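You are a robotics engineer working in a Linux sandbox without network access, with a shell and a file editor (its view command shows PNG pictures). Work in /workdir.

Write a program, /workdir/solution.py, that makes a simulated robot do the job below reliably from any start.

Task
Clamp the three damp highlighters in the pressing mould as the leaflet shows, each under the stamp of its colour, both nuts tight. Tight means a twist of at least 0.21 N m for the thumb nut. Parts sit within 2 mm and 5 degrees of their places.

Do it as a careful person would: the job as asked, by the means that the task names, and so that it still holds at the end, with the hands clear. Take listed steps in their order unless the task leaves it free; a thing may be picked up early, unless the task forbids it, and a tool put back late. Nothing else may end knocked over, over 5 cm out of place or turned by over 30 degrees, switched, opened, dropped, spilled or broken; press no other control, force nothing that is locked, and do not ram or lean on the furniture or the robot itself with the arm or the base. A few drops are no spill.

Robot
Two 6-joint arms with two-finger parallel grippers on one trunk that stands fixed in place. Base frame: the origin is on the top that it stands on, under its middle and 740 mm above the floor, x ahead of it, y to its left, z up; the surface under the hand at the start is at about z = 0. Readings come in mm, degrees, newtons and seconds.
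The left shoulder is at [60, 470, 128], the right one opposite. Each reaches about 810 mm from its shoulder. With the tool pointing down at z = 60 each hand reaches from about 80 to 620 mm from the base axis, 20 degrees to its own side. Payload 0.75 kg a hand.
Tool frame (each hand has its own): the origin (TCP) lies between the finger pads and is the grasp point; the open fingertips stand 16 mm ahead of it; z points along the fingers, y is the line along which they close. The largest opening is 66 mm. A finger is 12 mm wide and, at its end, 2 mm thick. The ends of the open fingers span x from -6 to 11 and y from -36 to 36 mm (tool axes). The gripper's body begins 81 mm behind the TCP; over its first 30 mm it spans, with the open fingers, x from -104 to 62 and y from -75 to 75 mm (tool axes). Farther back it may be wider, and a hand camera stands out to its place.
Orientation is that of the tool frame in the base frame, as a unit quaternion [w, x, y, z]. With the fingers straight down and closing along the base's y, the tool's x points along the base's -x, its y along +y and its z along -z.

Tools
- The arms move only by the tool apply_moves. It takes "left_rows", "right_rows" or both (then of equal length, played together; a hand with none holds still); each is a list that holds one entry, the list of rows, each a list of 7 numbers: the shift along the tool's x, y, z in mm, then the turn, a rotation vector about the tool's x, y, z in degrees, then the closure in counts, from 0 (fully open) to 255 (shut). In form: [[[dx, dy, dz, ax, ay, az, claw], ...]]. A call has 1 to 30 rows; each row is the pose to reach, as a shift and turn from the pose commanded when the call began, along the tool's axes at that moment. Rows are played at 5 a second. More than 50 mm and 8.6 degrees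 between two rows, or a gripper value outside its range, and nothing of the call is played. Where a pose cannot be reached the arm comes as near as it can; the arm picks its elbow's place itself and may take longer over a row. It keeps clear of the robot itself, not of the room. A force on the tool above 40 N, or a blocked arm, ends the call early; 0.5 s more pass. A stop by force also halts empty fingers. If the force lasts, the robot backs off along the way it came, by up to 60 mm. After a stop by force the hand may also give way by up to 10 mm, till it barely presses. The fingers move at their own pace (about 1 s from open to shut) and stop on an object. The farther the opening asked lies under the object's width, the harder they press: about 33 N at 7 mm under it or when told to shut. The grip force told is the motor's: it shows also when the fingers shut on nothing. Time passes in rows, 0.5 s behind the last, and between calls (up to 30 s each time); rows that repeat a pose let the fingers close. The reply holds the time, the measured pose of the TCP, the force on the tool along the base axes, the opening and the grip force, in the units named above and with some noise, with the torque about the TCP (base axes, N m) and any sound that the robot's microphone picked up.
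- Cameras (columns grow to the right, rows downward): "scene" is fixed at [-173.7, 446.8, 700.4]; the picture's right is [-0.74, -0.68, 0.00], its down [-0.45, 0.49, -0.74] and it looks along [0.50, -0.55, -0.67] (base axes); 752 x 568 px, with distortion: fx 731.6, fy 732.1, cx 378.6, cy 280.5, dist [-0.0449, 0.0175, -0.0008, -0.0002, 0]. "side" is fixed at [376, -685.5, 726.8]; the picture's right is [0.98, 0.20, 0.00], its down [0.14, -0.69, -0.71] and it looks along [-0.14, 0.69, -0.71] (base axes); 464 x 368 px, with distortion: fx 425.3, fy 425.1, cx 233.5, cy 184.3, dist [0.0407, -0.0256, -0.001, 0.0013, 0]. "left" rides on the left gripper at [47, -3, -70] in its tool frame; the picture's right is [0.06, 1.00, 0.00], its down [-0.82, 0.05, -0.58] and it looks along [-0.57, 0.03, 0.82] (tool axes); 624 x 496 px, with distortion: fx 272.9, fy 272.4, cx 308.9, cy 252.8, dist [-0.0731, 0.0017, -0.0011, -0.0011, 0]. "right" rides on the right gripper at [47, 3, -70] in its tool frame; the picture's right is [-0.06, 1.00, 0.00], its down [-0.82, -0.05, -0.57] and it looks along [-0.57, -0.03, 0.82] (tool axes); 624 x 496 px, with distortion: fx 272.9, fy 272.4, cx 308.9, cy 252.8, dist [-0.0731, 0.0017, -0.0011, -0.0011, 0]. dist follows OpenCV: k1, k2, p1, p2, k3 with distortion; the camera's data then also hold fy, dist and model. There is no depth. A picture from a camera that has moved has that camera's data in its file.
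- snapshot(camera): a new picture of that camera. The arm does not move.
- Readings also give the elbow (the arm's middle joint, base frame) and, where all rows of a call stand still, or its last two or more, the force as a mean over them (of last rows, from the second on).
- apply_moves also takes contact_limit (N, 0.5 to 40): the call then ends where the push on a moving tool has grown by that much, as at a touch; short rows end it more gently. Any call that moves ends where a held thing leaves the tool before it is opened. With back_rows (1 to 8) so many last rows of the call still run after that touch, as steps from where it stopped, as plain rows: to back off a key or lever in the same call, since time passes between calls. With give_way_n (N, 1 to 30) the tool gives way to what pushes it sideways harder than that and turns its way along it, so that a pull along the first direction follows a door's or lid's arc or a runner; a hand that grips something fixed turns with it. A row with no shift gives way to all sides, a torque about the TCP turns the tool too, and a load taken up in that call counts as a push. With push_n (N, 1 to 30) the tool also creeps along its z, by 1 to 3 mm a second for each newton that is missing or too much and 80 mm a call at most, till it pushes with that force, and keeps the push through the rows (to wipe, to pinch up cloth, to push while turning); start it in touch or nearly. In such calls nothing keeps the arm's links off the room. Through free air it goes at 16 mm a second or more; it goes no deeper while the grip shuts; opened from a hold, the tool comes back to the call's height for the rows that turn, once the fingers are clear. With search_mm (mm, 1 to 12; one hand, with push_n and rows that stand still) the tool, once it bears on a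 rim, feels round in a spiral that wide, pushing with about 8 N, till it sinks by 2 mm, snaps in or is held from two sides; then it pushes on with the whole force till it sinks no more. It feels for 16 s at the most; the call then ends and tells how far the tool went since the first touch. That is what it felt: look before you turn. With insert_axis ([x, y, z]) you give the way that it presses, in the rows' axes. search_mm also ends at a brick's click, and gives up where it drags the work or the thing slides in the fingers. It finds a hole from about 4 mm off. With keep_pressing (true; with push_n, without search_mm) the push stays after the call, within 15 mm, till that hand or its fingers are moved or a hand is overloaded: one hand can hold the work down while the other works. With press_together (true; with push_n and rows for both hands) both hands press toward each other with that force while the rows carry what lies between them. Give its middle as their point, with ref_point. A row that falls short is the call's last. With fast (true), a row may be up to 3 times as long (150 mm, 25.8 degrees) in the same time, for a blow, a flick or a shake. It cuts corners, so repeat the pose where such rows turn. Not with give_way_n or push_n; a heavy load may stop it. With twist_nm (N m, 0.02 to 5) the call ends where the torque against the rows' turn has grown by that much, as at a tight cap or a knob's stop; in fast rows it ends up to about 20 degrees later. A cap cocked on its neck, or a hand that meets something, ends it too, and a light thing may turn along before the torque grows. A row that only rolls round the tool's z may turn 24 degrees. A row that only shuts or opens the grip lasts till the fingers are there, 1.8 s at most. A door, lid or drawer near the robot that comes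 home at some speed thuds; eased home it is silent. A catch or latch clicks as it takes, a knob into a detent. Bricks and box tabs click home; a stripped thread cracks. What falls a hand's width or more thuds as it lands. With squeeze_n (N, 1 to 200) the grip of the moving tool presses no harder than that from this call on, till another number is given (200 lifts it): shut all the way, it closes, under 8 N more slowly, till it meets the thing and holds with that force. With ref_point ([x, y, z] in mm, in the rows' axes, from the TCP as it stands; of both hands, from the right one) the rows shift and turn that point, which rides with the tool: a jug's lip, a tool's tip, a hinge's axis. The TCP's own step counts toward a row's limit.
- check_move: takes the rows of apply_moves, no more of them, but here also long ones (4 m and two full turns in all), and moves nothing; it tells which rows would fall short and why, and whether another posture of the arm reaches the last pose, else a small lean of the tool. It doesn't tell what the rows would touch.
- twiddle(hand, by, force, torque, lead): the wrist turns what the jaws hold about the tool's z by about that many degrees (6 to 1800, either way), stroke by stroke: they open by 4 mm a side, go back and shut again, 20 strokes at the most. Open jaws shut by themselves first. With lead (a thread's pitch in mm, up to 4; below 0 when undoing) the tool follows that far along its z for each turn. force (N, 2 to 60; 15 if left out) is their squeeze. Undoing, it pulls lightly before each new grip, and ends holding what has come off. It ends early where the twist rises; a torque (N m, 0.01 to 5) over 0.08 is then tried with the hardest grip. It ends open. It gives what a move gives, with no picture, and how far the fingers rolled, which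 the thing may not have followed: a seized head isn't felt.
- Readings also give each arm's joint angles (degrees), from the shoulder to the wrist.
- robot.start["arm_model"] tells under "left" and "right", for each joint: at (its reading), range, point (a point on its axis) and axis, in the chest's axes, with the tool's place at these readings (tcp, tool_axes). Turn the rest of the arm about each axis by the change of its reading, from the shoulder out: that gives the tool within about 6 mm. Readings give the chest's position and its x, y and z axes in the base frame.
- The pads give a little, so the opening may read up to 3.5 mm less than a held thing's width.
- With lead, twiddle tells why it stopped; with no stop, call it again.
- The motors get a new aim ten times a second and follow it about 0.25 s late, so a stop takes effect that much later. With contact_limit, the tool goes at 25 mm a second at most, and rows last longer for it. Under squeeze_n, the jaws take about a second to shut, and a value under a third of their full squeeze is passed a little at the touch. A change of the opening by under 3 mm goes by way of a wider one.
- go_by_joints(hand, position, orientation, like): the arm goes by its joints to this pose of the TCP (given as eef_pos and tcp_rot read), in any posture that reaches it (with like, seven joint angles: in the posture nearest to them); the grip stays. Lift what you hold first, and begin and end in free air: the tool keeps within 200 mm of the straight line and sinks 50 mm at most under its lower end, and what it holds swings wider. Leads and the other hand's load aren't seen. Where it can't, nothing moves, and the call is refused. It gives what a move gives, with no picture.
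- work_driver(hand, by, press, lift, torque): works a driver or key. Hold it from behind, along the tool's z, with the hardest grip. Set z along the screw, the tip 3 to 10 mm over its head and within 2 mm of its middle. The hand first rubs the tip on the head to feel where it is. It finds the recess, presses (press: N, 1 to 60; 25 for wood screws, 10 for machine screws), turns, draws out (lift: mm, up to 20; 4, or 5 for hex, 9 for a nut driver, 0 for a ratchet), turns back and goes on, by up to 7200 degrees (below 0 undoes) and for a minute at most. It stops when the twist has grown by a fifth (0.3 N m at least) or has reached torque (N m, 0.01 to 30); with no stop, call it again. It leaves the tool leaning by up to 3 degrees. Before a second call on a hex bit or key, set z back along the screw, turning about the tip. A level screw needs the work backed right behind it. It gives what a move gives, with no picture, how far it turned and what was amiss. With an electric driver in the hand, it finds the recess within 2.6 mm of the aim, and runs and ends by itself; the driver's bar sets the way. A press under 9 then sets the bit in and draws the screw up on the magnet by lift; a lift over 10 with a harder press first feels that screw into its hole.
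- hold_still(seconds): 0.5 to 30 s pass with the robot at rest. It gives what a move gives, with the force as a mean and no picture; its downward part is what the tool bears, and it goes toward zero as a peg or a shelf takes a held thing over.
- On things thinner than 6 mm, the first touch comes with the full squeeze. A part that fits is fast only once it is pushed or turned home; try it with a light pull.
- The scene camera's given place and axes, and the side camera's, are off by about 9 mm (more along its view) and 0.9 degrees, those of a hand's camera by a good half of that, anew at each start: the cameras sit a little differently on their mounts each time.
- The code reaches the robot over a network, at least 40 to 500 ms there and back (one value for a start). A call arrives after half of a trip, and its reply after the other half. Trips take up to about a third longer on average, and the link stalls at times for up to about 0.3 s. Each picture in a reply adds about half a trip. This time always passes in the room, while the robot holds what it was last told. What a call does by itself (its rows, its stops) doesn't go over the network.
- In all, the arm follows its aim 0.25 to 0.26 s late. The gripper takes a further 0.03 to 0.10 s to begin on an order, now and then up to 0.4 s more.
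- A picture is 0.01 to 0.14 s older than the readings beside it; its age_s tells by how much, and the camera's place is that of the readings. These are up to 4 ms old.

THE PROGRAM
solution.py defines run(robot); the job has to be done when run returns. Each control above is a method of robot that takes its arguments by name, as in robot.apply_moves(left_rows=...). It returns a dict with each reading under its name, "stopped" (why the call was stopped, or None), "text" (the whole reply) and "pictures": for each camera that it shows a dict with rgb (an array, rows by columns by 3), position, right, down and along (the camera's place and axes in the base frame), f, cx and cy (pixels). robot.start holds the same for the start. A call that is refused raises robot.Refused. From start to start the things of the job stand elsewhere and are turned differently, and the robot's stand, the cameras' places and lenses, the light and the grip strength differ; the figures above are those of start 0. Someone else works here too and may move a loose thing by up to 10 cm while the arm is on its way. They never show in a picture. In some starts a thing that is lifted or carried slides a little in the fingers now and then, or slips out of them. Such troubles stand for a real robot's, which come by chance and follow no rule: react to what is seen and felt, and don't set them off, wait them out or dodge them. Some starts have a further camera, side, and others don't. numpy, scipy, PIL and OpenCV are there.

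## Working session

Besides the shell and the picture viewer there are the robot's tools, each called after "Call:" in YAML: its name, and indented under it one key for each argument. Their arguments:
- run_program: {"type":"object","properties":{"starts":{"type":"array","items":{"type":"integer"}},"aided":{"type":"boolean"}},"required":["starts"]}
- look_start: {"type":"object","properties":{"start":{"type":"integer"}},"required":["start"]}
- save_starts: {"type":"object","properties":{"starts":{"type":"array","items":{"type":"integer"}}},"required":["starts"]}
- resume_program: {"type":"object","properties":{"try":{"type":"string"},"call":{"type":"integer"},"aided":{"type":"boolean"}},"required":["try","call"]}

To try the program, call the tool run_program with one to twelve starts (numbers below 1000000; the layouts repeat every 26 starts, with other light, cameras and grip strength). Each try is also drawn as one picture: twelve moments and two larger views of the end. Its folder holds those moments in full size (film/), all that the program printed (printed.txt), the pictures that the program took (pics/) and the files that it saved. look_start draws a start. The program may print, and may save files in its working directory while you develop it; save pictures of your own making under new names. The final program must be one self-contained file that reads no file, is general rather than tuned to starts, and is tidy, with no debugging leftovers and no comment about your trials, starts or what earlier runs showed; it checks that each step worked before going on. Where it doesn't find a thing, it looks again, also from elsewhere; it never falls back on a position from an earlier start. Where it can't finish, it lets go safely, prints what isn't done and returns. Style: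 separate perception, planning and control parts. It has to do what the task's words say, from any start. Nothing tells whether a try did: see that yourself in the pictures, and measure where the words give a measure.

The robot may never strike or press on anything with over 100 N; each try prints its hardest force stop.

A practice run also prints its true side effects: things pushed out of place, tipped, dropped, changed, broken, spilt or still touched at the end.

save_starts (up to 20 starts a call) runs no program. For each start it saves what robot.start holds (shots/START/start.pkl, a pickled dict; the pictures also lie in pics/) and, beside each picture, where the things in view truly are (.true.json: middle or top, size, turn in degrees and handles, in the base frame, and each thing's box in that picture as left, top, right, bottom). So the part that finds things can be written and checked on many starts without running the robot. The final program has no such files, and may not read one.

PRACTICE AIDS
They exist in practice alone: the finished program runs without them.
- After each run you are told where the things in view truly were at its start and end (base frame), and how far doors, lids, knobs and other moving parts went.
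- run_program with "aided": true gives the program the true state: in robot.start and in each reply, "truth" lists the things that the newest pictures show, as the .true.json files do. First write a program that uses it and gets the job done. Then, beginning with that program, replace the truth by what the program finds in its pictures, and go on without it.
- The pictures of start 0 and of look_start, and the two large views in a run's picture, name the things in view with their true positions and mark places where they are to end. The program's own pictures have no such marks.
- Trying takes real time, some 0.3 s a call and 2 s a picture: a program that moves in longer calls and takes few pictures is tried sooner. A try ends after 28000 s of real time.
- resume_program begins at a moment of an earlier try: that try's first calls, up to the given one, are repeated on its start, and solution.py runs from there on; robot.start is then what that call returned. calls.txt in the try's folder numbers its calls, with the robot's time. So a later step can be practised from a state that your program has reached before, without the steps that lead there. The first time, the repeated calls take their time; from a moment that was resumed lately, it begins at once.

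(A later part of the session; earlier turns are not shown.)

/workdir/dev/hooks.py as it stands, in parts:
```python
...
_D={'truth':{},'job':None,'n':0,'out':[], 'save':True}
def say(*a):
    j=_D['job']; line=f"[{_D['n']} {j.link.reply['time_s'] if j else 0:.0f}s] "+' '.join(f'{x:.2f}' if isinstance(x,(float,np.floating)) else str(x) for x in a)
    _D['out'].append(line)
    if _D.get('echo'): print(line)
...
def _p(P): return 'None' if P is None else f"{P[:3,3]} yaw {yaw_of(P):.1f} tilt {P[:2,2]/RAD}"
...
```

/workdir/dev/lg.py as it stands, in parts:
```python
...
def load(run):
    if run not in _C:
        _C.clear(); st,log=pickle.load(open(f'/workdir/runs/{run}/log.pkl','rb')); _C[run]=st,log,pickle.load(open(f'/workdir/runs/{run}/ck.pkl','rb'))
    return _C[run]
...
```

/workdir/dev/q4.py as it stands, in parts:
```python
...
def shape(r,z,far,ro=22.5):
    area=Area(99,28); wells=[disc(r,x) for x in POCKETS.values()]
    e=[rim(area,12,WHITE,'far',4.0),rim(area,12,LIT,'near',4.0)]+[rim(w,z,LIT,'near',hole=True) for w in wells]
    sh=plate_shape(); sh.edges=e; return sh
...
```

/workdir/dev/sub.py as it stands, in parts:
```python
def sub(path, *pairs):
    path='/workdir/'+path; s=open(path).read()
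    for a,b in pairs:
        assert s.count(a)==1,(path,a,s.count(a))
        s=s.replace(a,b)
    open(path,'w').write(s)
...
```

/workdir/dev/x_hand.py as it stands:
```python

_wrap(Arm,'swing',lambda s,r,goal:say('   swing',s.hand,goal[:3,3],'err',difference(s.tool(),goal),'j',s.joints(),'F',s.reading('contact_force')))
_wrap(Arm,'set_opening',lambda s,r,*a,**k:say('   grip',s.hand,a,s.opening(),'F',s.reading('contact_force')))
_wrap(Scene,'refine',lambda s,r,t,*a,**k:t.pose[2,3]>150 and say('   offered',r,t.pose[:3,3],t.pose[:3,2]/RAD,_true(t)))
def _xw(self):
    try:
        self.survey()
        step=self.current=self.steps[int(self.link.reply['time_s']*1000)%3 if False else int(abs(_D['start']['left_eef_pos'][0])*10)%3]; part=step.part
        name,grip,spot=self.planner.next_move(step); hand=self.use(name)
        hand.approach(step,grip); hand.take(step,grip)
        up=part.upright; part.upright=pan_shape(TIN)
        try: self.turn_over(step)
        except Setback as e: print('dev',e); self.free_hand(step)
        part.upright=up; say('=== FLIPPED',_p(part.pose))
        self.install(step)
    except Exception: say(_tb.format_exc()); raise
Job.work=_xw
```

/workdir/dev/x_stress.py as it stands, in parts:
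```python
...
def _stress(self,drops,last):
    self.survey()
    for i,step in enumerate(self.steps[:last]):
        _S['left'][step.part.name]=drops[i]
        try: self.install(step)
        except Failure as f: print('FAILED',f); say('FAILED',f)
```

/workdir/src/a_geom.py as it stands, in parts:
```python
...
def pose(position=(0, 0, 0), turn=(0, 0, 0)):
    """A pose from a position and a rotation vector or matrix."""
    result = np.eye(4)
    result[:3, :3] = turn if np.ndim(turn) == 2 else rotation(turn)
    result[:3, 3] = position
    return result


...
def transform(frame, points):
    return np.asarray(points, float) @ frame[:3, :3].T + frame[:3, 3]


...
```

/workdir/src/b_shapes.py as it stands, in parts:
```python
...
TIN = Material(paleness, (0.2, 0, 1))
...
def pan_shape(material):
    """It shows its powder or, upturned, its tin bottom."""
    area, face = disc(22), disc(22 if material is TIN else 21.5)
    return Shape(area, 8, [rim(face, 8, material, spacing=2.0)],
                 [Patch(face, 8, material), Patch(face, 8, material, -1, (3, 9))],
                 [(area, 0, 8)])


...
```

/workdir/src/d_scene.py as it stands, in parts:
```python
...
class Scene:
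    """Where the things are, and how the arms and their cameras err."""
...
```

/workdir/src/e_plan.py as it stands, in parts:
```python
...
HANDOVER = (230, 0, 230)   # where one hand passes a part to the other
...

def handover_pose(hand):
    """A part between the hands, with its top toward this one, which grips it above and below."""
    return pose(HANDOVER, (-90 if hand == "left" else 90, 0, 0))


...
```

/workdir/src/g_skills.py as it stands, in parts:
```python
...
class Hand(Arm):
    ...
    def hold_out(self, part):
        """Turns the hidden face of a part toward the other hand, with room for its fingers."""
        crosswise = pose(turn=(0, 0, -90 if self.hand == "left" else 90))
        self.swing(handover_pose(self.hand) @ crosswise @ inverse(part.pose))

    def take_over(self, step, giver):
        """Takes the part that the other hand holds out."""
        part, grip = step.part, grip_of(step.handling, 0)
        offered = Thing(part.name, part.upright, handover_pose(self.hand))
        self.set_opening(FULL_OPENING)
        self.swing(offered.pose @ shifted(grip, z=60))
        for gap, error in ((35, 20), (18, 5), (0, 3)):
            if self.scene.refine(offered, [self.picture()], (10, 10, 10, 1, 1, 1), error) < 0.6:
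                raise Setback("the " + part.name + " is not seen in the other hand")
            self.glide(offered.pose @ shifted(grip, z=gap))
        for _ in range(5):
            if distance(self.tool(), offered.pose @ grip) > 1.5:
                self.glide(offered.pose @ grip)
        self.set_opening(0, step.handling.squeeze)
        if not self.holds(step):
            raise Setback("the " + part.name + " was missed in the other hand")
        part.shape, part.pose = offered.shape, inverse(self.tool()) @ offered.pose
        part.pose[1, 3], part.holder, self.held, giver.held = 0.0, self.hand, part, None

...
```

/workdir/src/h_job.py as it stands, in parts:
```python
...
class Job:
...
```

View /workdir/pics/u4.png

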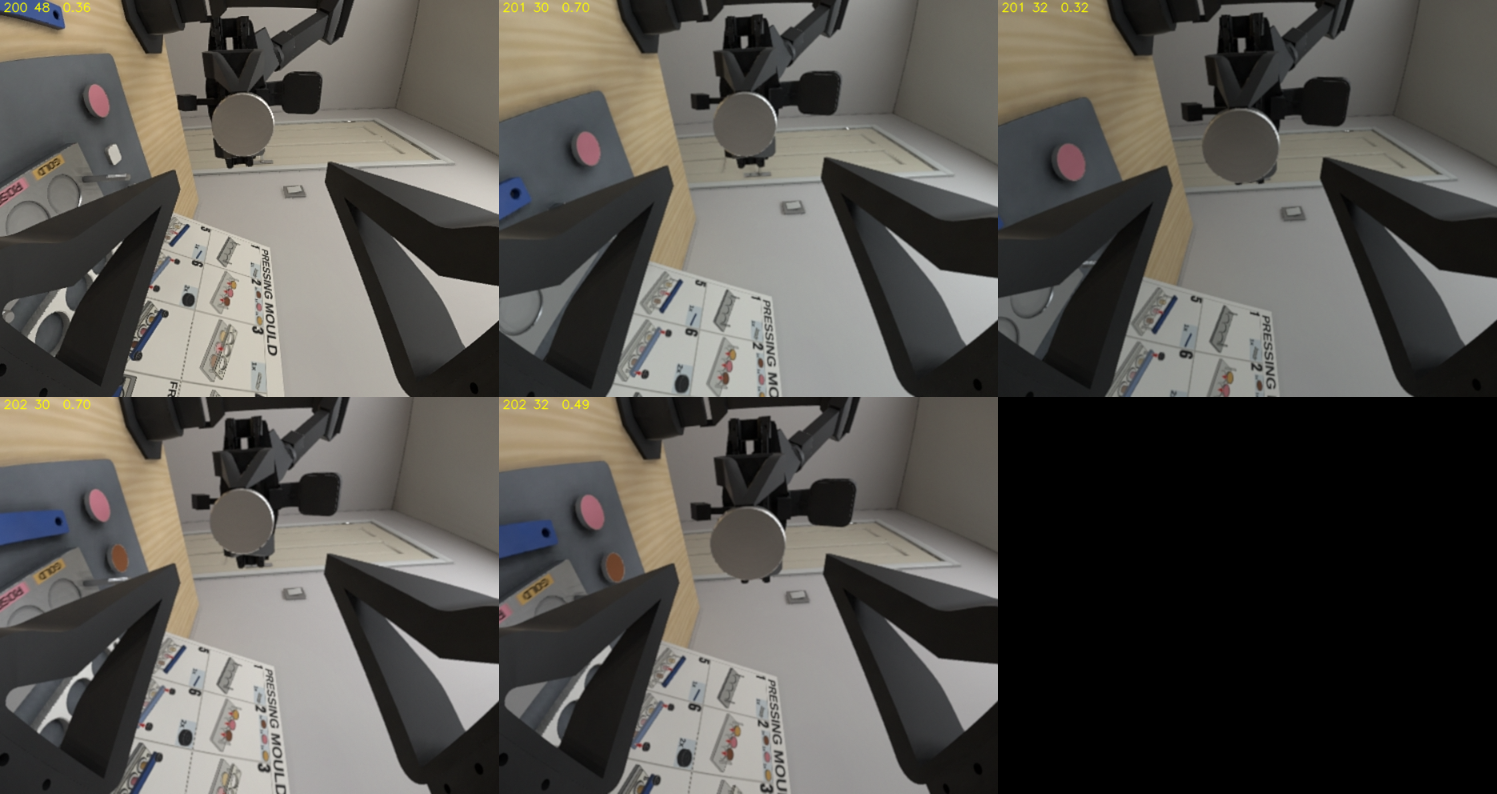

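```bash
cd /workdir; cat > /tmp/ed.py <<'EOF'
exec(open('/workdir/dev/sub.py').read())
sub('src/e_plan.py',('''def handover_pose(hand):
    """A part between the hands, with its top toward this one, which grips it above and below."""
    return pose(HANDOVER, (-90 if hand == "left" else 90, 0, 0))
''','''def handover_pose(hand, shape):
    """A part between the hands, with its top toward this one, which grips it above and below."""
    return pose(HANDOVER, (-90 if hand == "left" else 90, 0, 0)) @ pose((0, 0, -shape.height / 2))
'''))
sub('src/g_skills.py',('handover_pose(self.hand) @ crosswise','handover_pose(self.hand, part.shape) @ crosswise'),
('part.upright, handover_pose(self.hand))','part.upright, handover_pose(self.hand, part.upright))'))
sub('dev/x_hand.py',('def _xw(self):','''_orf=Scene.refine
def _nrf(s,t,pics,spread,error):
    if t.shape is _DEVTIN:
        if t.holder or t.pose[2,3]<150: return 1.
        if error==20:
            x=[x for x in _D['truth'] if t.name in x['name']][0]; t.pose[:3,3]+=np.array(x['centre'])-transform(t.pose,(0,0,4))
        _orf(s,t,pics,(2,1,2,.5,.5,.5),0); return 1.
    return _orf(s,t,pics,spread,error)
Scene.refine=_nrf
_DEVTIN=pan_shape(TIN)
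def _xw(self):'''),('part.upright=pan_shape(TIN)','part.upright=_DEVTIN'),("part.upright=up; say('=== FLIPPED',_p(part.pose))","part.upright=up; say('=== FLIPPED',_p(part.pose)); part.pose=None"))
EOF
python3 /tmp/ed.py; python3 - <<'EOF'
import pickle,glob
for d in sorted(glob.glob('/workdir/runs/02[2-8]*/log.pkl'))+sorted(glob.glob('/workdir/runs/030*/log.pkl')):
    pass
EOF
cat dev/x_hand.py dev/x_stress.py > dev/x_mix.py; cat >> dev/x_mix.py <<'EOF'
_hand=_xw
_D['tmax']=900
def _mw(self):
    x=round(_D['start']['left_eef_pos'][0]),round(_D['start']['left_eef_pos'][1]); say('cwd',_os.getcwd(),x)
    if any(abs(x[0]-a)<2 and abs(x[1]-b)<2 for a,b in KEYS): return _hand(self)
    try: _stress(self,[0,0,0,0,3,3,3],7)
    except Exception: say(_tb.format_exc()); raise
Job.work=_mw
EOF
python3 - >> dev/x_mix.py <<'EOF'
import pickle
print('KEYS=',[tuple(pickle.load(open(f'/workdir/runs/030_start{s}/log.pkl','rb'))[0]['left_eef_pos'][:2]) for s in (200,201,202)])
EOF
tail -1 dev/x_mix.py; for s in 203 204 213 221 222 224; do python3 -c "
import pickle;print(pickle.load(open('/workdir/runs/027_start$s/log.pkl','rb'))[0]['left_eef_pos'])"; done; ./build.sh dev/x_mix.py
```

```text
KEYS= [(301.1, 187.0), (340.1, 101.1), (371.1, 193.9)]
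[330.8, 126.9, 251.4]
[288.9, 205.8, 312.3]
[294.5, 197.6, 264.2]
[353.9, 223.3, 224.1]
[308.1, 175.6, 257.2]
[341.1, 242.4, 224.0]
2391 solution.py
```

Call:
run_program:
  starts: [200,201,202,204,213,221,222,224,118,124,128,129]
  aided: true

```text
start 200: the program ran to its end; ended at 354 s after 174 calls; force stops 0; side effects: none; picture: runs/031_start200/film.png
truly, at the start (base frame, mm): damp gold pan middle [380.0, 168.0, 19.0], turned 90.0 degrees; gold stamp middle [402.0, -284.0, 24.0], turned -70.0 degrees; damp rose pan middle [220.0, 168.0, 19.0], turned 90.0 degrees; rose stamp middle [242.0, -326.0, 16.0], turned -116.0 degrees; damp bronze pan middle [300.0, 168.0, 19.0], turned 90.0 degrees; bronze stamp middle [120.0, -79.0, 16.0], turned 16.0 degrees; guide plate middle [400.0, -10.0, 14.0], turned -90.0 degrees; clamp bar middle [101.0, 74.0, 5.0], turned 80.0 degrees; thumb nut middle [82.0, -198.0, 9.0], turned 171.0 degrees; thumb nut middle [346.0, -149.0, 17.0], turned -165.0 degrees; mould base middle [295.0, -10.0, 46.0], turned -90.0 degrees; grey work board middle [300.0, -10.0, 8.0], turned -90.0 degrees; mould leaflet middle [553.0, 37.0, 133.0], turned -90.0 degrees
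truly, at the end (base frame, mm): damp gold pan middle [380.0, 168.0, 19.0], turned 90.0 degrees; gold stamp middle [402.0, -284.0, 24.0], turned -70.0 degrees; damp rose pan middle [220.0, 168.0, 19.0], turned 90.0 degrees; rose stamp middle [242.0, -326.0, 16.0], turned -116.0 degrees; damp bronze pan middle [295.0, -62.0, 26.0], turned -166.0 degrees; bronze stamp middle [120.0, -79.0, 16.0], turned 16.0 degrees; guide plate middle [400.0, -10.0, 14.0], turned -90.0 degrees; clamp bar middle [101.0, 74.0, 5.0], turned 80.0 degrees; thumb nut middle [82.0, -198.0, 9.0], turned 171.0 degrees; thumb nut middle [346.0, -149.0, 17.0], turned -165.0 degrees; white wash cloth middle [255.0, -442.0, 19.0]; mould base middle [295.0, -10.0, 46.0], turned -90.0 degrees; grey work board middle [300.0, -10.0, 8.0], turned -90.0 degrees; white tray middle [75.0, -662.0, 18.0], turned -90.0 degrees
Not done: the gold pan is not in its place; the rose pan is not in its place; the guide plate is not in its place; the gold stamp is not in its place; the rose stamp is not in its place; the bronze stamp is not in its place; the clamp bar is not in its place; the first nut is not in its place; the second nut is not in its place; the nuts are not tight

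start 201: the program ran to its end; ended at 322 s after 169 calls; force stops 0; side effects: none; picture: runs/031_start201/film.png
truly, at the start (base frame, mm): damp gold pan middle [430.0, 118.0, 19.0], turned 90.0 degrees; gold stamp middle [147.0, 14.0, 16.0], turned 36.0 degrees; damp rose pan middle [270.0, 118.0, 19.0], turned 90.0 degrees; rose stamp middle [125.0, -62.0, 16.0], turned -20.0 degrees; damp bronze pan middle [350.0, 118.0, 19.0], turned 90.0 degrees; bronze stamp middle [115.0, -182.0, 16.0], turned 64.0 degrees; guide plate middle [450.0, -60.0, 14.0], turned -90.0 degrees; clamp bar middle [256.0, -80.0, 13.0], turned 82.0 degrees; thumb nut middle [287.0, -358.0, 9.0], turned 16.0 degrees; thumb nut middle [441.0, -193.0, 17.0], turned -82.0 degrees; mould base middle [345.0, -60.0, 46.0], turned -90.0 degrees; grey work board middle [350.0, -60.0, 8.0], turned -90.0 degrees; mould leaflet middle [608.0, -68.0, 133.0], turned -90.0 degrees; white wash cloth middle [305.0, -492.0, 19.0]
truly, at the end (base frame, mm): damp gold pan middle [430.0, 118.0, 19.0], turned 90.0 degrees; gold stamp middle [147.0, 14.0, 16.0], turned 36.0 degrees; damp rose pan middle [270.0, 118.0, 19.0], turned 90.0 degrees; rose stamp middle [125.0, -62.0, 16.0], turned -20.0 degrees; damp bronze pan middle [345.0, -112.0, 26.0], turned 153.0 degrees; bronze stamp middle [115.0, -182.0, 16.0], turned 64.0 degrees; guide plate middle [450.0, -60.0, 14.0], turned -90.0 degrees; clamp bar middle [256.0, -80.0, 13.0], turned 82.0 degrees; thumb nut middle [287.0, -358.0, 9.0], turned 16.0 degrees; thumb nut middle [441.0, -193.0, 17.0], turned -82.0 degrees; white wash cloth middle [305.0, -492.0, 19.0]; mould base middle [345.0, -60.0, 46.0], turned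 -90.0 degrees; grey work board middle [350.0, -60.0, 8.0], turned -90.0 degrees; white tray middle [125.0, -712.0, 18.0], turned -90.0 degrees
Not done: the gold pan is not in its place; the rose pan is not in its place; the guide plate is not in its place; the gold stamp is not in its place; the rose stamp is not in its place; the bronze stamp is not in its place; the clamp bar is not in its place; the first nut is not in its place; the second nut is not in its place; the nuts are not tight

start 202: the program ran to its end; ended at 307 s after 147 calls; force stops 0; side effects: none; picture: runs/031_start202/film.png
truly, at the start (base frame, mm): damp gold pan middle [380.0, 168.0, 19.0], turned 90.0 degrees; gold stamp middle [307.0, -237.0, 24.0], turned -92.0 degrees; damp rose pan middle [220.0, 168.0, 19.0], turned 90.0 degrees; rose stamp middle [400.0, -318.0, 16.0], turned 90.0 degrees; damp bronze pan middle [300.0, 168.0, 19.0], turned 90.0 degrees; bronze stamp middle [90.0, 35.0, 16.0], turned -150.0 degrees; guide plate middle [400.0, -10.0, 14.0], turned -90.0 degrees; clamp bar middle [206.0, 4.0, 13.0], turned -100.0 degrees; thumb nut middle [260.0, -152.0, 17.0], turned -153.0 degrees; thumb nut middle [162.0, -188.0, 17.0], turned -109.0 degrees; mould base middle [295.0, -10.0, 46.0], turned -90.0 degrees; grey work board middle [300.0, -10.0, 8.0], turned -90.0 degrees; mould leaflet middle [559.0, -14.0, 133.0], turned -89.0 degrees
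truly, at the end (base frame, mm): damp gold pan middle [295.0, 42.0, 26.0], turned -102.0 degrees; gold stamp middle [307.0, -237.0, 24.0], turned -92.0 degrees; damp rose pan middle [220.0, 168.0, 19.0], turned 90.0 degrees; rose stamp middle [400.0, -318.0, 16.0], turned 90.0 degrees; damp bronze pan middle [300.0, 168.0, 19.0], turned 90.0 degrees; bronze stamp middle [90.0, 35.0, 16.0], turned -150.0 degrees; guide plate middle [400.0, -10.0, 14.0], turned -90.0 degrees; clamp bar middle [206.0, 4.0, 13.0], turned -101.0 degrees; thumb nut middle [260.0, -152.0, 17.0], turned -153.0 degrees; thumb nut middle [162.0, -188.0, 17.0], turned -109.0 degrees; white wash cloth middle [255.0, -442.0, 19.0]; mould base middle [295.0, -10.0, 46.0], turned -90.0 degrees; grey work board middle [300.0, -10.0, 8.0], turned -90.0 degrees; white tray middle [75.0, -662.0, 18.0], turned -90.0 degrees
Not done: the rose pan is not in its place; the bronze pan is not in its place; the guide plate is not in its place; the gold stamp is not in its place; the rose stamp is not in its place; the bronze stamp is not in its place; the clamp bar is not in its place; the first nut is not in its place; the second nut is not in its place; the nuts are not tight

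start 204: the program ran to its end; ended at 458 s after 323 calls; force stops 0; side effects: none; picture: runs/031_start204/film.png
truly, at the start (base frame, mm): damp gold pan middle [380.0, 168.0, 19.0], turned 90.0 degrees; gold stamp middle [313.0, -288.0, 24.0], turned 2.0 degrees; damp rose pan middle [220.0, 168.0, 19.0], turned 90.0 degrees; rose stamp middle [424.0, -309.0, 20.0], turned -64.0 degrees; damp bronze pan middle [300.0, 168.0, 19.0], turned 90.0 degrees; bronze stamp middle [189.0, -156.0, 24.0], turned -57.0 degrees; guide plate middle [400.0, -10.0, 14.0], turned -90.0 degrees; clamp bar middle [195.0, -10.0, 13.0], turned -90.0 degrees; thumb nut middle [370.0, -194.0, 17.0], turned 10.0 degrees; thumb nut middle [249.0, -238.0, 17.0], turned 169.0 degrees; mould base middle [295.0, -10.0, 46.0], turned -90.0 degrees; grey work board middle [300.0, -10.0, 8.0], turned -90.0 degrees; mould leaflet middle [562.0, 12.0, 133.0], turned -91.0 degrees; white wash cloth middle [255.0, -442.0, 19.0]
truly, at the end (base frame, mm): damp gold pan middle [295.0, 42.0, 26.0], turned 76.0 degrees; gold stamp middle [295.0, 42.0, 45.0], turned 160.0 degrees; damp rose pan middle [295.0, -10.0, 26.0], turned 90.0 degrees; rose stamp middle [295.0, -9.0, 45.0], turned 64.0 degrees; damp bronze pan middle [295.0, -62.0, 26.0], turned 75.0 degrees; bronze stamp middle [245.0, -77.0, 33.0], turned -72.0 degrees; guide plate middle [295.0, -10.0, 30.0], turned -90.0 degrees; clamp bar middle [195.0, -10.0, 13.0], turned -90.0 degrees; thumb nut middle [370.0, -194.0, 17.0], turned 10.0 degrees; thumb nut middle [249.0, -238.0, 17.0], turned 169.0 degrees; white wash cloth middle [255.0, -442.0, 19.0]; mould base middle [295.0, -10.0, 46.0], turned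 -90.0 degrees; grey work board middle [300.0, -10.0, 8.0], turned -90.0 degrees; white tray middle [75.0, -662.0, 18.0], turned -90.0 degrees
DEV DROP
landed gold stamp 126 [([367.0, -299.0, 22.0], 19)]
DEV DROP
landed gold stamp 141 [([293.0, 43.0, 45.0], 0)]
DEV DROP
landed gold stamp 160 [([294.0, 42.0, 45.0], 0)]
DEV DROP
landed rose stamp 212 [([369.0, -11.0, 24.0], 0)]
DEV DROP
landed rose stamp 233 [([294.0, -11.0, 45.0], 0)]
DEV DROP
landed rose stamp 250 [([295.0, -9.0, 45.0], 0)]
DEV DROP
landed bronze stamp 270 [([207.0, -79.0, 34.0], 0)]
DEV DROP
landed bronze stamp 288 [([245.0, -77.0, 33.0], 71)]
FAILED the bronze stamp was not found
Not done: the bronze stamp is not in its place; the clamp bar is not in its place; the first nut is not in its place; the second nut is not in its place; the nuts are not tight

start 213: the program ran to its end; ended at 466 s after 308 calls; force stops 0; side effects: none; picture: runs/031_start213/film.png
truly, at the start (base frame, mm): damp gold pan middle [380.0, 168.0, 19.0], turned 90.0 degrees; gold stamp middle [488.0, -312.0, 16.0], turned 120.0 degrees; damp rose pan middle [220.0, 168.0, 19.0], turned 90.0 degrees; rose stamp middle [376.0, -158.0, 24.0], turned 10.0 degrees; damp bronze pan middle [300.0, 168.0, 19.0], turned 90.0 degrees; bronze stamp middle [176.0, -261.0, 24.0], turned 164.0 degrees; guide plate middle [400.0, -10.0, 14.0], turned -90.0 degrees; clamp bar middle [195.0, -10.0, 13.0], turned -90.0 degrees; thumb nut middle [374.0, -275.0, 17.0], turned 84.0 degrees; thumb nut middle [118.0, -34.0, 9.0], turned -127.0 degrees; mould base middle [295.0, -10.0, 46.0], turned -90.0 degrees; grey work board middle [300.0, -10.0, 8.0], turned -90.0 degrees; mould leaflet middle [561.0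, -36.0, 133.0], turned -89.0 degrees
truly, at the end (base frame, mm): damp gold pan middle [295.0, 42.0, 26.0], turned 61.0 degrees; gold stamp middle [295.0, 42.0, 45.0], turned 161.0 degrees; damp rose pan middle [295.0, -10.0, 26.0], turned 90.0 degrees; rose stamp middle [295.0, -10.0, 45.0], turned 135.0 degrees; damp bronze pan middle [295.0, -62.0, 26.0], turned 75.0 degrees; bronze stamp middle [296.0, -61.0, 45.0], turned 130.0 degrees; guide plate middle [295.0, -10.0, 30.0], turned -90.0 degrees; clamp bar middle [195.0, -10.0, 13.0], turned -90.0 degrees; thumb nut middle [374.0, -275.0, 17.0], turned 84.0 degrees; thumb nut middle [118.0, -34.0, 9.0], turned -127.0 degrees; white wash cloth middle [255.0, -442.0, 19.0]; mould base middle [295.0, -10.0, 46.0], turned -90.0 degrees; grey work board middle [300.0, -10.0, 8.0], turned -90.0 degrees; white tray middle [75.0, -662.0, 18.0], turned -90.0 degrees
DEV DROP
landed gold stamp 130 [([294.0, 44.0, 45.0], 0)]
DEV DROP
landed gold stamp 147 [([294.0, 42.0, 45.0], 0)]
DEV DROP
landed gold stamp 165 [([293.0, 42.0, 45.0], 0)]
DEV DROP
landed rose stamp 211 [([299.0, -27.0, 52.0], 0)]
DEV DROP
landed rose stamp 228 [([295.0, -8.0, 45.0], 0)]
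DEV DROP
landed rose stamp 244 [([295.0, -10.0, 45.0], 0)]
DEV DROP
landed bronze stamp 266 [([199.0, -126.0, 29.0], 17)]
DEV DROP
landed bronze stamp 284 [([289.0, -63.0, 51.0], 16)]
DEV DROP
landed bronze stamp 300 [([296.0, -61.0, 45.0], 0)]
Not done: the clamp bar is not in its place; the first nut is not in its place; the second nut is not in its place; the nuts are not tight

start 221: the program ran to its end; ended at 422 s after 304 calls; force stops 0; side effects: none; picture: runs/031_start221/film.png
truly, at the start (base frame, mm): damp gold pan middle [380.0, 168.0, 19.0], turned 90.0 degrees; gold stamp middle [339.0, -224.0, 24.0], turned -32.0 degrees; damp rose pan middle [220.0, 168.0, 19.0], turned 90.0 degrees; rose stamp middle [140.0, -163.0, 20.0], turned -43.0 degrees; damp bronze pan middle [300.0, 168.0, 19.0], turned 90.0 degrees; bronze stamp middle [151.0, -243.0, 22.0], turned 166.0 degrees; guide plate middle [412.0, 12.0, 14.0], turned 82.0 degrees; clamp bar middle [153.0, 109.0, 10.0], turned -89.0 degrees; thumb nut middle [350.0, -352.0, 9.0], turned -15.0 degrees; thumb nut middle [431.0, -247.0, 17.0], turned -176.0 degrees; mould base middle [295.0, -10.0, 46.0], turned -90.0 degrees; grey work board middle [300.0, -10.0, 8.0], turned -90.0 degrees; mould leaflet middle [565.0, -10.0, 133.0], turned -90.0 degrees; white wash cloth middle [255.0, -442.0, 19.0]
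truly, at the end (base frame, mm): damp gold pan middle [295.0, 42.0, 26.0], turned 15.0 degrees; gold stamp middle [295.0, 41.0, 45.0], turned 91.0 degrees; damp rose pan middle [295.0, -10.0, 26.0], turned 93.0 degrees; rose stamp middle [295.0, -11.0, 45.0], turned -51.0 degrees; damp bronze pan middle [295.0, -62.0, 26.0], turned 75.0 degrees; bronze stamp middle [296.0, -62.0, 45.0], turned 157.0 degrees; guide plate middle [295.0, -10.0, 30.0], turned 90.0 degrees; clamp bar middle [153.0, 109.0, 10.0], turned -89.0 degrees; thumb nut middle [350.0, -352.0, 9.0], turned -15.0 degrees; thumb nut middle [431.0, -247.0, 17.0], turned -176.0 degrees; white wash cloth middle [255.0, -442.0, 19.0]; mould base middle [295.0, -10.0, 46.0], turned -90.0 degrees; grey work board middle [300.0, -10.0, 8.0], turned -90.0 degrees; white tray middle [75.0, -662.0, 18.0], turned -90.0 degrees
DEV DROP
landed gold stamp 128 [([371.0, -128.0, 24.0], 0)]
DEV DROP
landed gold stamp 144 [([371.0, -60.0, 24.0], 0)]
DEV DROP
landed gold stamp 160 [([304.0, 23.0, 52.0], 0)]
DEV DROP
landed rose stamp 203 [([191.0, -55.0, 24.0], 0)]
DEV DROP
landed rose stamp 222 [([211.0, -10.0, 24.0], 0)]
DEV DROP
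landed rose stamp 241 [([297.0, -10.0, 45.0], 0)]
DEV DROP
landed bronze stamp 280 [([209.0, -61.0, 24.0], 0)]
DEV DROP
landed bronze stamp 296 [([296.0, -62.0, 45.0], 0)]
Not done: the clamp bar is not in its place; the first nut is not in its place; the second nut is not in its place; the nuts are not tight

start 222: the program ran to its end; ended at 548 s after 325 calls; force stops 0; side effects: none; picture: runs/031_start222/film.png
truly, at the start (base frame, mm): damp gold pan middle [380.0, 168.0, 19.0], turned 90.0 degrees; gold stamp middle [149.0, -171.0, 21.0], turned -113.0 degrees; damp rose pan middle [220.0, 168.0, 19.0], turned 90.0 degrees; rose stamp middle [395.0, -349.0, 16.0], turned 4.0 degrees; damp bronze pan middle [300.0, 168.0, 19.0], turned 90.0 degrees; bronze stamp middle [220.0, -182.0, 24.0], turned 90.0 degrees; guide plate middle [400.0, -10.0, 14.0], turned -90.0 degrees; clamp bar middle [115.0, 86.0, 5.0], turned 106.0 degrees; thumb nut middle [263.0, -328.0, 9.0], turned -111.0 degrees; thumb nut middle [202.0, -249.0, 17.0], turned -35.0 degrees; mould base middle [295.0, -10.0, 46.0], turned -90.0 degrees; grey work board middle [300.0, -10.0, 8.0], turned -90.0 degrees; mould leaflet middle [562.0, -18.0, 133.0], turned -91.0 degrees; white wash cloth middle [255.0, -442.0, 19.0]
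truly, at the end (base frame, mm): damp gold pan middle [295.0, 42.0, 26.0], turned 44.0 degrees; gold stamp middle [213.0, 23.0, 25.0], turned -75.0 degrees; damp rose pan middle [295.0, -10.0, 26.0], turned 91.0 degrees; rose stamp middle [294.0, -9.0, 45.0], turned 46.0 degrees; damp bronze pan middle [295.0, -62.0, 26.0], turned 73.0 degrees; bronze stamp middle [294.0, -62.0, 45.0], turned 81.0 degrees; guide plate middle [295.0, -10.0, 30.0], turned -90.0 degrees; clamp bar middle [115.0, 86.0, 5.0], turned 106.0 degrees; thumb nut middle [263.0, -328.0, 9.0], turned -111.0 degrees; thumb nut middle [202.0, -249.0, 17.0], turned -35.0 degrees; white wash cloth middle [255.0, -442.0, 19.0]; mould base middle [295.0, -10.0, 46.0], turned -90.0 degrees; grey work board middle [300.0, -10.0, 8.0], turned -90.0 degrees; white tray middle [75.0, -662.0, 18.0], turned -90.0 degrees; lilac tray middle [390.0, -705.0, 18.0], turned -90.0 degrees
DEV DROP
landed gold stamp 140 [([198.0, -1.0, 24.0], 0)]
DEV DROP
landed gold stamp 158 [([219.0, 8.0, 24.0], 0)]
DEV DROP
landed gold stamp 175 [([213.0, 23.0, 25.0], 115)]
FAILED the gold stamp was not found
DEV DROP
landed rose stamp 226 [([381.0, -16.0, 24.0], 0)]
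DEV DROP
landed rose stamp 246 [([301.0, -9.0, 50.0], 16)]
DEV DROP
landed rose stamp 262 [([294.0, -9.0, 45.0], 0)]
DEV DROP
landed bronze stamp 285 [([209.0, -63.0, 24.0], 0)]
DEV DROP
landed bronze stamp 301 [([289.0, -63.0, 50.0], 16)]
DEV DROP
landed bronze stamp 317 [([294.0, -62.0, 45.0], 0)]
Not done: the gold stamp is not in its place; the clamp bar is not in its place; the first nut is not in its place; the second nut is not in its place; the nuts are not tight

start 224: the program ran to its end; ended at 451 s after 337 calls; force stops 0; side effects: none; picture: runs/031_start224/film.png
truly, at the start (base frame, mm): damp gold pan middle [380.0, 168.0, 19.0], turned 90.0 degrees; gold stamp middle [383.0, -204.0, 24.0], turned 124.0 degrees; damp rose pan middle [220.0, 168.0, 19.0], turned 90.0 degrees; rose stamp middle [104.0, -174.0, 16.0], turned 136.0 degrees; damp bronze pan middle [300.0, 168.0, 19.0], turned 90.0 degrees; bronze stamp middle [176.0, -266.0, 24.0], turned -30.0 degrees; guide plate middle [410.0, 31.0, 14.0], turned -98.0 degrees; clamp bar middle [195.0, -10.0, 13.0], turned -90.0 degrees; thumb nut middle [323.0, -182.0, 17.0], turned -171.0 degrees; thumb nut middle [364.0, -376.0, 9.0], turned 54.0 degrees; mould base middle [295.0, -10.0, 46.0], turned -90.0 degrees; grey work board middle [300.0, -10.0, 8.0], turned -90.0 degrees; mould leaflet middle [565.0, -10.0, 133.0], turned -90.0 degrees; white wash cloth middle [255.0, -442.0, 19.0]
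truly, at the end (base frame, mm): damp gold pan middle [295.0, 42.0, 26.0], turned 60.0 degrees; gold stamp middle [295.0, 41.0, 45.0], turned -109.0 degrees; damp rose pan middle [295.0, -10.0, 26.0], turned 91.0 degrees; rose stamp middle [295.0, -9.0, 45.0], turned 127.0 degrees; damp bronze pan middle [295.0, -62.0, 26.0], turned 75.0 degrees; bronze stamp middle [294.0, -62.0, 45.0], turned -48.0 degrees; guide plate middle [295.0, -10.0, 30.0], turned -90.0 degrees; clamp bar middle [195.0, -10.0, 13.0], turned -90.0 degrees; thumb nut middle [323.0, -182.0, 17.0], turned -171.0 degrees; thumb nut middle [364.0, -376.0, 9.0], turned 54.0 degrees; white wash cloth middle [255.0, -442.0, 19.0]; mould base middle [295.0, -10.0, 46.0], turned -90.0 degrees; grey work board middle [300.0, -10.0, 8.0], turned -90.0 degrees; white tray middle [75.0, -662.0, 18.0], turned -90.0 degrees
DEV DROP
landed gold stamp 128 [([373.0, -97.0, 24.0], 0)]
DEV DROP
landed gold stamp 144 [([358.0, -71.0, 31.0], 26)]
DEV DROP
landed gold stamp 163 [([299.0, 35.0, 51.0], 20)]
DEV DROP
landed rose stamp 216 [([135.0, -115.0, 16.0], 0)]
DEV DROP
landed rose stamp 231 [([205.0, -15.0, 34.0], 0)]
DEV DROP
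landed rose stamp 252 [([291.0, -11.0, 50.0], 14)]
DEV DROP
landed bronze stamp 295 [([200.0, -121.0, 30.0], 22)]
DEV DROP
landed bronze stamp 313 [([296.0, -61.0, 45.0], 0)]
DEV DROP
landed bronze stamp 329 [([294.0, -62.0, 45.0], 0)]
Not done: the clamp bar is not in its place; the first nut is not in its place; the second nut is not in its place; the nuts are not tight

start 118: the program ran to its end; ended at 466 s after 341 calls; force stops 0; side effects: none; picture: runs/031_start118/film.png
truly, at the start (base frame, mm): damp gold pan middle [380.0, 168.0, 19.0], turned 90.0 degrees; gold stamp middle [149.0, -171.0, 21.0], turned -113.0 degrees; damp rose pan middle [220.0, 168.0, 19.0], turned 90.0 degrees; rose stamp middle [395.0, -349.0, 16.0], turned 4.0 degrees; damp bronze pan middle [300.0, 168.0, 19.0], turned 90.0 degrees; bronze stamp middle [220.0, -182.0, 24.0], turned 90.0 degrees; guide plate middle [400.0, -10.0, 14.0], turned -90.0 degrees; clamp bar middle [115.0, 86.0, 5.0], turned 107.0 degrees; thumb nut middle [264.0, -328.0, 9.0], turned -111.0 degrees; thumb nut middle [202.0, -249.0, 17.0], turned -35.0 degrees; mould base middle [295.0, -10.0, 46.0], turned -90.0 degrees; grey work board middle [300.0, -10.0, 8.0], turned -90.0 degrees; mould leaflet middle [562.0, -18.0, 133.0], turned -91.0 degrees; white wash cloth middle [255.0, -442.0, 19.0]
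truly, at the end (base frame, mm): damp gold pan middle [295.0, 42.0, 26.0], turned 60.0 degrees; gold stamp middle [295.0, 42.0, 45.0], turned -105.0 degrees; damp rose pan middle [295.0, -10.0, 26.0], turned 91.0 degrees; rose stamp middle [295.0, -10.0, 45.0], turned 79.0 degrees; damp bronze pan middle [295.0, -62.0, 26.0], turned 75.0 degrees; bronze stamp middle [296.0, -61.0, 45.0], turned -164.0 degrees; guide plate middle [295.0, -10.0, 30.0], turned -90.0 degrees; clamp bar middle [115.0, 86.0, 5.0], turned 107.0 degrees; thumb nut middle [264.0, -328.0, 9.0], turned -111.0 degrees; thumb nut middle [202.0, -249.0, 17.0], turned -35.0 degrees; white wash cloth middle [255.0, -442.0, 19.0]; mould base middle [295.0, -10.0, 46.0], turned -90.0 degrees; grey work board middle [300.0, -10.0, 8.0], turned -90.0 degrees; white tray middle [75.0, -662.0, 18.0], turned -90.0 degrees; lilac tray middle [390.0, -705.0, 18.0], turned -90.0 degrees
DEV DROP
landed gold stamp 174 [([212.0, 42.0, 24.0], 0)]
DEV DROP
landed gold stamp 193 [([297.0, 43.0, 45.0], 0)]
DEV DROP
landed gold stamp 210 [([294.0, 42.0, 45.0], 0)]
DEV DROP
landed rose stamp 258 [([295.0, -10.0, 45.0], 0)]
DEV DROP
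landed bronze stamp 279 [([231.0, -61.0, 24.0], 0)]
DEV DROP
landed bronze stamp 296 [([222.0, -65.0, 24.0], 0)]
DEV DROP
landed bronze stamp 313 [([210.0, -62.0, 24.0], 0)]
Not done: the clamp bar is not in its place; the first nut is not in its place; the second nut is not in its place; the nuts are not tight

start 124: the program ran to its end; ended at 509 s after 334 calls; force stops 0; side effects: none; picture: runs/031_start124/film.png
truly, at the start (base frame, mm): damp gold pan middle [380.0, 168.0, 19.0], turned 90.0 degrees; gold stamp middle [307.0, -237.0, 24.0], turned -92.0 degrees; damp rose pan middle [220.0, 168.0, 19.0], turned 90.0 degrees; rose stamp middle [400.0, -318.0, 16.0], turned 90.0 degrees; damp bronze pan middle [300.0, 168.0, 19.0], turned 90.0 degrees; bronze stamp middle [90.0, 35.0, 16.0], turned -150.0 degrees; guide plate middle [400.0, -10.0, 14.0], turned -90.0 degrees; clamp bar middle [206.0, 4.0, 13.0], turned -100.0 degrees; thumb nut middle [260.0, -152.0, 17.0], turned -153.0 degrees; thumb nut middle [162.0, -188.0, 17.0], turned -108.0 degrees; mould base middle [295.0, -10.0, 46.0], turned -90.0 degrees; grey work board middle [300.0, -10.0, 8.0], turned -90.0 degrees; mould leaflet middle [559.0, -14.0, 133.0], turned -89.0 degrees; white wash cloth middle [255.0, -442.0, 19.0]
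truly, at the end (base frame, mm): damp gold pan middle [295.0, 42.0, 26.0], turned 75.0 degrees; gold stamp middle [389.0, 6.0, 25.0], turned -149.0 degrees; damp rose pan middle [295.0, -10.0, 26.0], turned 90.0 degrees; rose stamp middle [295.0, -10.0, 45.0], turned -168.0 degrees; damp bronze pan middle [295.0, -62.0, 26.0], turned 75.0 degrees; bronze stamp middle [295.0, -62.0, 45.0], turned -119.0 degrees; guide plate middle [295.0, -10.0, 30.0], turned -90.0 degrees; clamp bar middle [206.0, 4.0, 13.0], turned -100.0 degrees; thumb nut middle [260.0, -152.0, 17.0], turned -153.0 degrees; thumb nut middle [162.0, -188.0, 17.0], turned -108.0 degrees; white wash cloth middle [255.0, -442.0, 19.0]; mould base middle [295.0, -10.0, 46.0], turned -90.0 degrees; grey work board middle [300.0, -10.0, 8.0], turned -90.0 degrees; white tray middle [75.0, -662.0, 18.0], turned -90.0 degrees
DEV DROP
landed gold stamp 136 [([378.0, -194.0, 24.0], 0)]
DEV DROP
landed gold stamp 153 [([370.0, -85.0, 24.0], 0)]
DEV DROP
landed gold stamp 170 [([377.0, -20.0, 25.0], 115)]
FAILED the gold stamp was not found
DEV DROP
landed rose stamp 222 [([383.0, -48.0, 24.0], 0)]
DEV DROP
landed rose stamp 239 [([301.0, -11.0, 50.0], 16)]
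DEV DROP
landed rose stamp 255 [([295.0, -10.0, 45.0], 0)]
DEV DROP
landed bronze stamp 292 [([168.0, -4.0, 24.0], 0)]
DEV DROP
landed bronze stamp 309 [([296.0, -62.0, 45.0], 0)]
DEV DROP
landed bronze stamp 326 [([295.0, -62.0, 45.0], 0)]
Not done: the gold stamp is not in its place; the clamp bar is not in its place; the first nut is not in its place; the second nut is not in its place; the nuts are not tight

start 128: the program ran to its end; ended at 458 s after 349 calls; force stops 0; side effects: none; picture: runs/031_start128/film.png
truly, at the start (base frame, mm): damp gold pan middle [380.0, 168.0, 19.0], turned 90.0 degrees; gold stamp middle [201.0, -165.0, 24.0], turned -109.0 degrees; damp rose pan middle [220.0, 168.0, 19.0], turned 90.0 degrees; rose stamp middle [248.0, -313.0, 16.0], turned 111.0 degrees; damp bronze pan middle [300.0, 168.0, 19.0], turned 90.0 degrees; bronze stamp middle [411.0, -168.0, 24.0], turned 164.0 degrees; guide plate middle [400.0, -10.0, 14.0], turned -90.0 degrees; clamp bar middle [387.0, 255.0, 13.0], turned -5.0 degrees; thumb nut middle [313.0, -210.0, 17.0], turned -6.0 degrees; thumb nut middle [371.0, -344.0, 9.0], turned -160.0 degrees; mould base middle [295.0, -10.0, 46.0], turned -90.0 degrees; grey work board middle [300.0, -10.0, 8.0], turned -90.0 degrees; mould leaflet middle [565.0, -10.0, 133.0], turned -90.0 degrees; white wash cloth middle [255.0, -442.0, 19.0]
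truly, at the end (base frame, mm): damp gold pan middle [295.0, 43.0, 26.0], turned 16.0 degrees; gold stamp middle [295.0, 41.0, 45.0], turned -42.0 degrees; damp rose pan middle [295.0, -10.0, 26.0], turned 91.0 degrees; rose stamp middle [295.0, -9.0, 45.0], turned -152.0 degrees; damp bronze pan middle [295.0, -62.0, 26.0], turned 75.0 degrees; bronze stamp middle [295.0, -63.0, 45.0], turned 170.0 degrees; guide plate middle [295.0, -10.0, 30.0], turned -90.0 degrees; clamp bar middle [387.0, 255.0, 13.0], turned -5.0 degrees; thumb nut middle [313.0, -210.0, 17.0], turned -6.0 degrees; thumb nut middle [371.0, -344.0, 9.0], turned -160.0 degrees; white wash cloth middle [255.0, -442.0, 19.0]; mould base middle [295.0, -10.0, 46.0], turned -90.0 degrees; grey work board middle [300.0, -10.0, 8.0], turned -90.0 degrees; white tray middle [75.0, -662.0, 18.0], turned -90.0 degrees
the guide plate has moved
DEV DROP
landed gold stamp 159 [([212.0, 41.0, 24.0], 0)]
DEV DROP
landed gold stamp 183 [([291.0, 42.0, 50.0], 13)]
DEV DROP
landed gold stamp 199 [([294.0, 41.0, 45.0], 0)]
DEV DROP
landed rose stamp 242 [([205.0, -277.0, 24.0], 0)]
DEV DROP
landed rose stamp 257 [([288.0, -11.0, 51.0], 17)]
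DEV DROP
landed rose stamp 275 [([289.0, -11.0, 50.0], 15)]
DEV DROP
landed bronze stamp 318 [([298.0, -63.0, 49.0], 12)]
the bronze stamp is not where it was
DEV DROP
landed bronze stamp 341 [([295.0, -63.0, 45.0], 0)]
Not done: the clamp bar is not in its place; the first nut is not in its place; the second nut is not in its place; the nuts are not tight

start 129: the program ran to its end; ended at 524 s after 359 calls; force stops 0; side effects: none; picture: runs/031_start129/film.png
truly, at the start (base frame, mm): damp gold pan middle [430.0, 118.0, 19.0], turned 90.0 degrees; gold stamp middle [473.0, -248.0, 24.0], turned -152.0 degrees; damp rose pan middle [270.0, 118.0, 19.0], turned 90.0 degrees; rose stamp middle [196.0, -240.0, 21.0], turned 148.0 degrees; damp bronze pan middle [350.0, 118.0, 19.0], turned 90.0 degrees; bronze stamp middle [105.0, -20.0, 16.0], turned 45.0 degrees; guide plate middle [450.0, -60.0, 14.0], turned -90.0 degrees; clamp bar middle [245.0, -60.0, 13.0], turned -90.0 degrees; thumb nut middle [270.0, -327.0, 17.0], turned -17.0 degrees; thumb nut middle [294.0, -245.0, 17.0], turned -46.0 degrees; mould base middle [345.0, -60.0, 46.0], turned -90.0 degrees; grey work board middle [350.0, -60.0, 8.0], turned -90.0 degrees; mould leaflet middle [617.0, -47.0, 133.0], turned -90.0 degrees; white wash cloth middle [305.0, -492.0, 19.0]
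truly, at the end (base frame, mm): damp gold pan middle [345.0, -8.0, 26.0], turned 16.0 degrees; gold stamp middle [345.0, -8.0, 45.0], turned -104.0 degrees; damp rose pan middle [345.0, -60.0, 26.0], turned 92.0 degrees; rose stamp middle [267.0, -54.0, 29.0], turned 70.0 degrees; damp bronze pan middle [345.0, -112.0, 26.0], turned 62.0 degrees; bronze stamp middle [346.0, -112.0, 45.0], turned -15.0 degrees; guide plate middle [345.0, -60.0, 30.0], turned -90.0 degrees; clamp bar middle [245.0, -60.0, 13.0], turned -90.0 degrees; thumb nut middle [270.0, -327.0, 17.0], turned -17.0 degrees; thumb nut middle [294.0, -245.0, 17.0], turned -46.0 degrees; white wash cloth middle [305.0, -492.0, 19.0]; mould base middle [345.0, -60.0, 46.0], turned -90.0 degrees; grey work board middle [350.0, -60.0, 8.0], turned -90.0 degrees; white tray middle [125.0, -712.0, 18.0], turned -90.0 degrees
DEV DROP
landed gold stamp 164 [([407.0, -29.0, 32.0], 29)]
the gold stamp lies out of this hand's reach
DEV DROP
landed gold stamp 186 [([357.0, -12.0, 53.0], 19)]
DEV DROP
landed gold stamp 204 [([347.0, -9.0, 45.0], 0)]
DEV DROP
landed rose stamp 245 [([267.0, -54.0, 29.0], 91)]
FAILED the rose stamp was not found
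DEV DROP
landed bronze stamp 298 [([347.0, -112.0, 45.0], 0)]
DEV DROP
landed bronze stamp 314 [([345.0, -113.0, 45.0], 0)]
DEV DROP
landed bronze stamp 330 [([345.0, -110.0, 45.0], 0)]
Not done: the rose stamp is not in its place; the clamp bar is not in its place; the first nut is not in its place; the second nut is not in its place; the nuts are not tight
```

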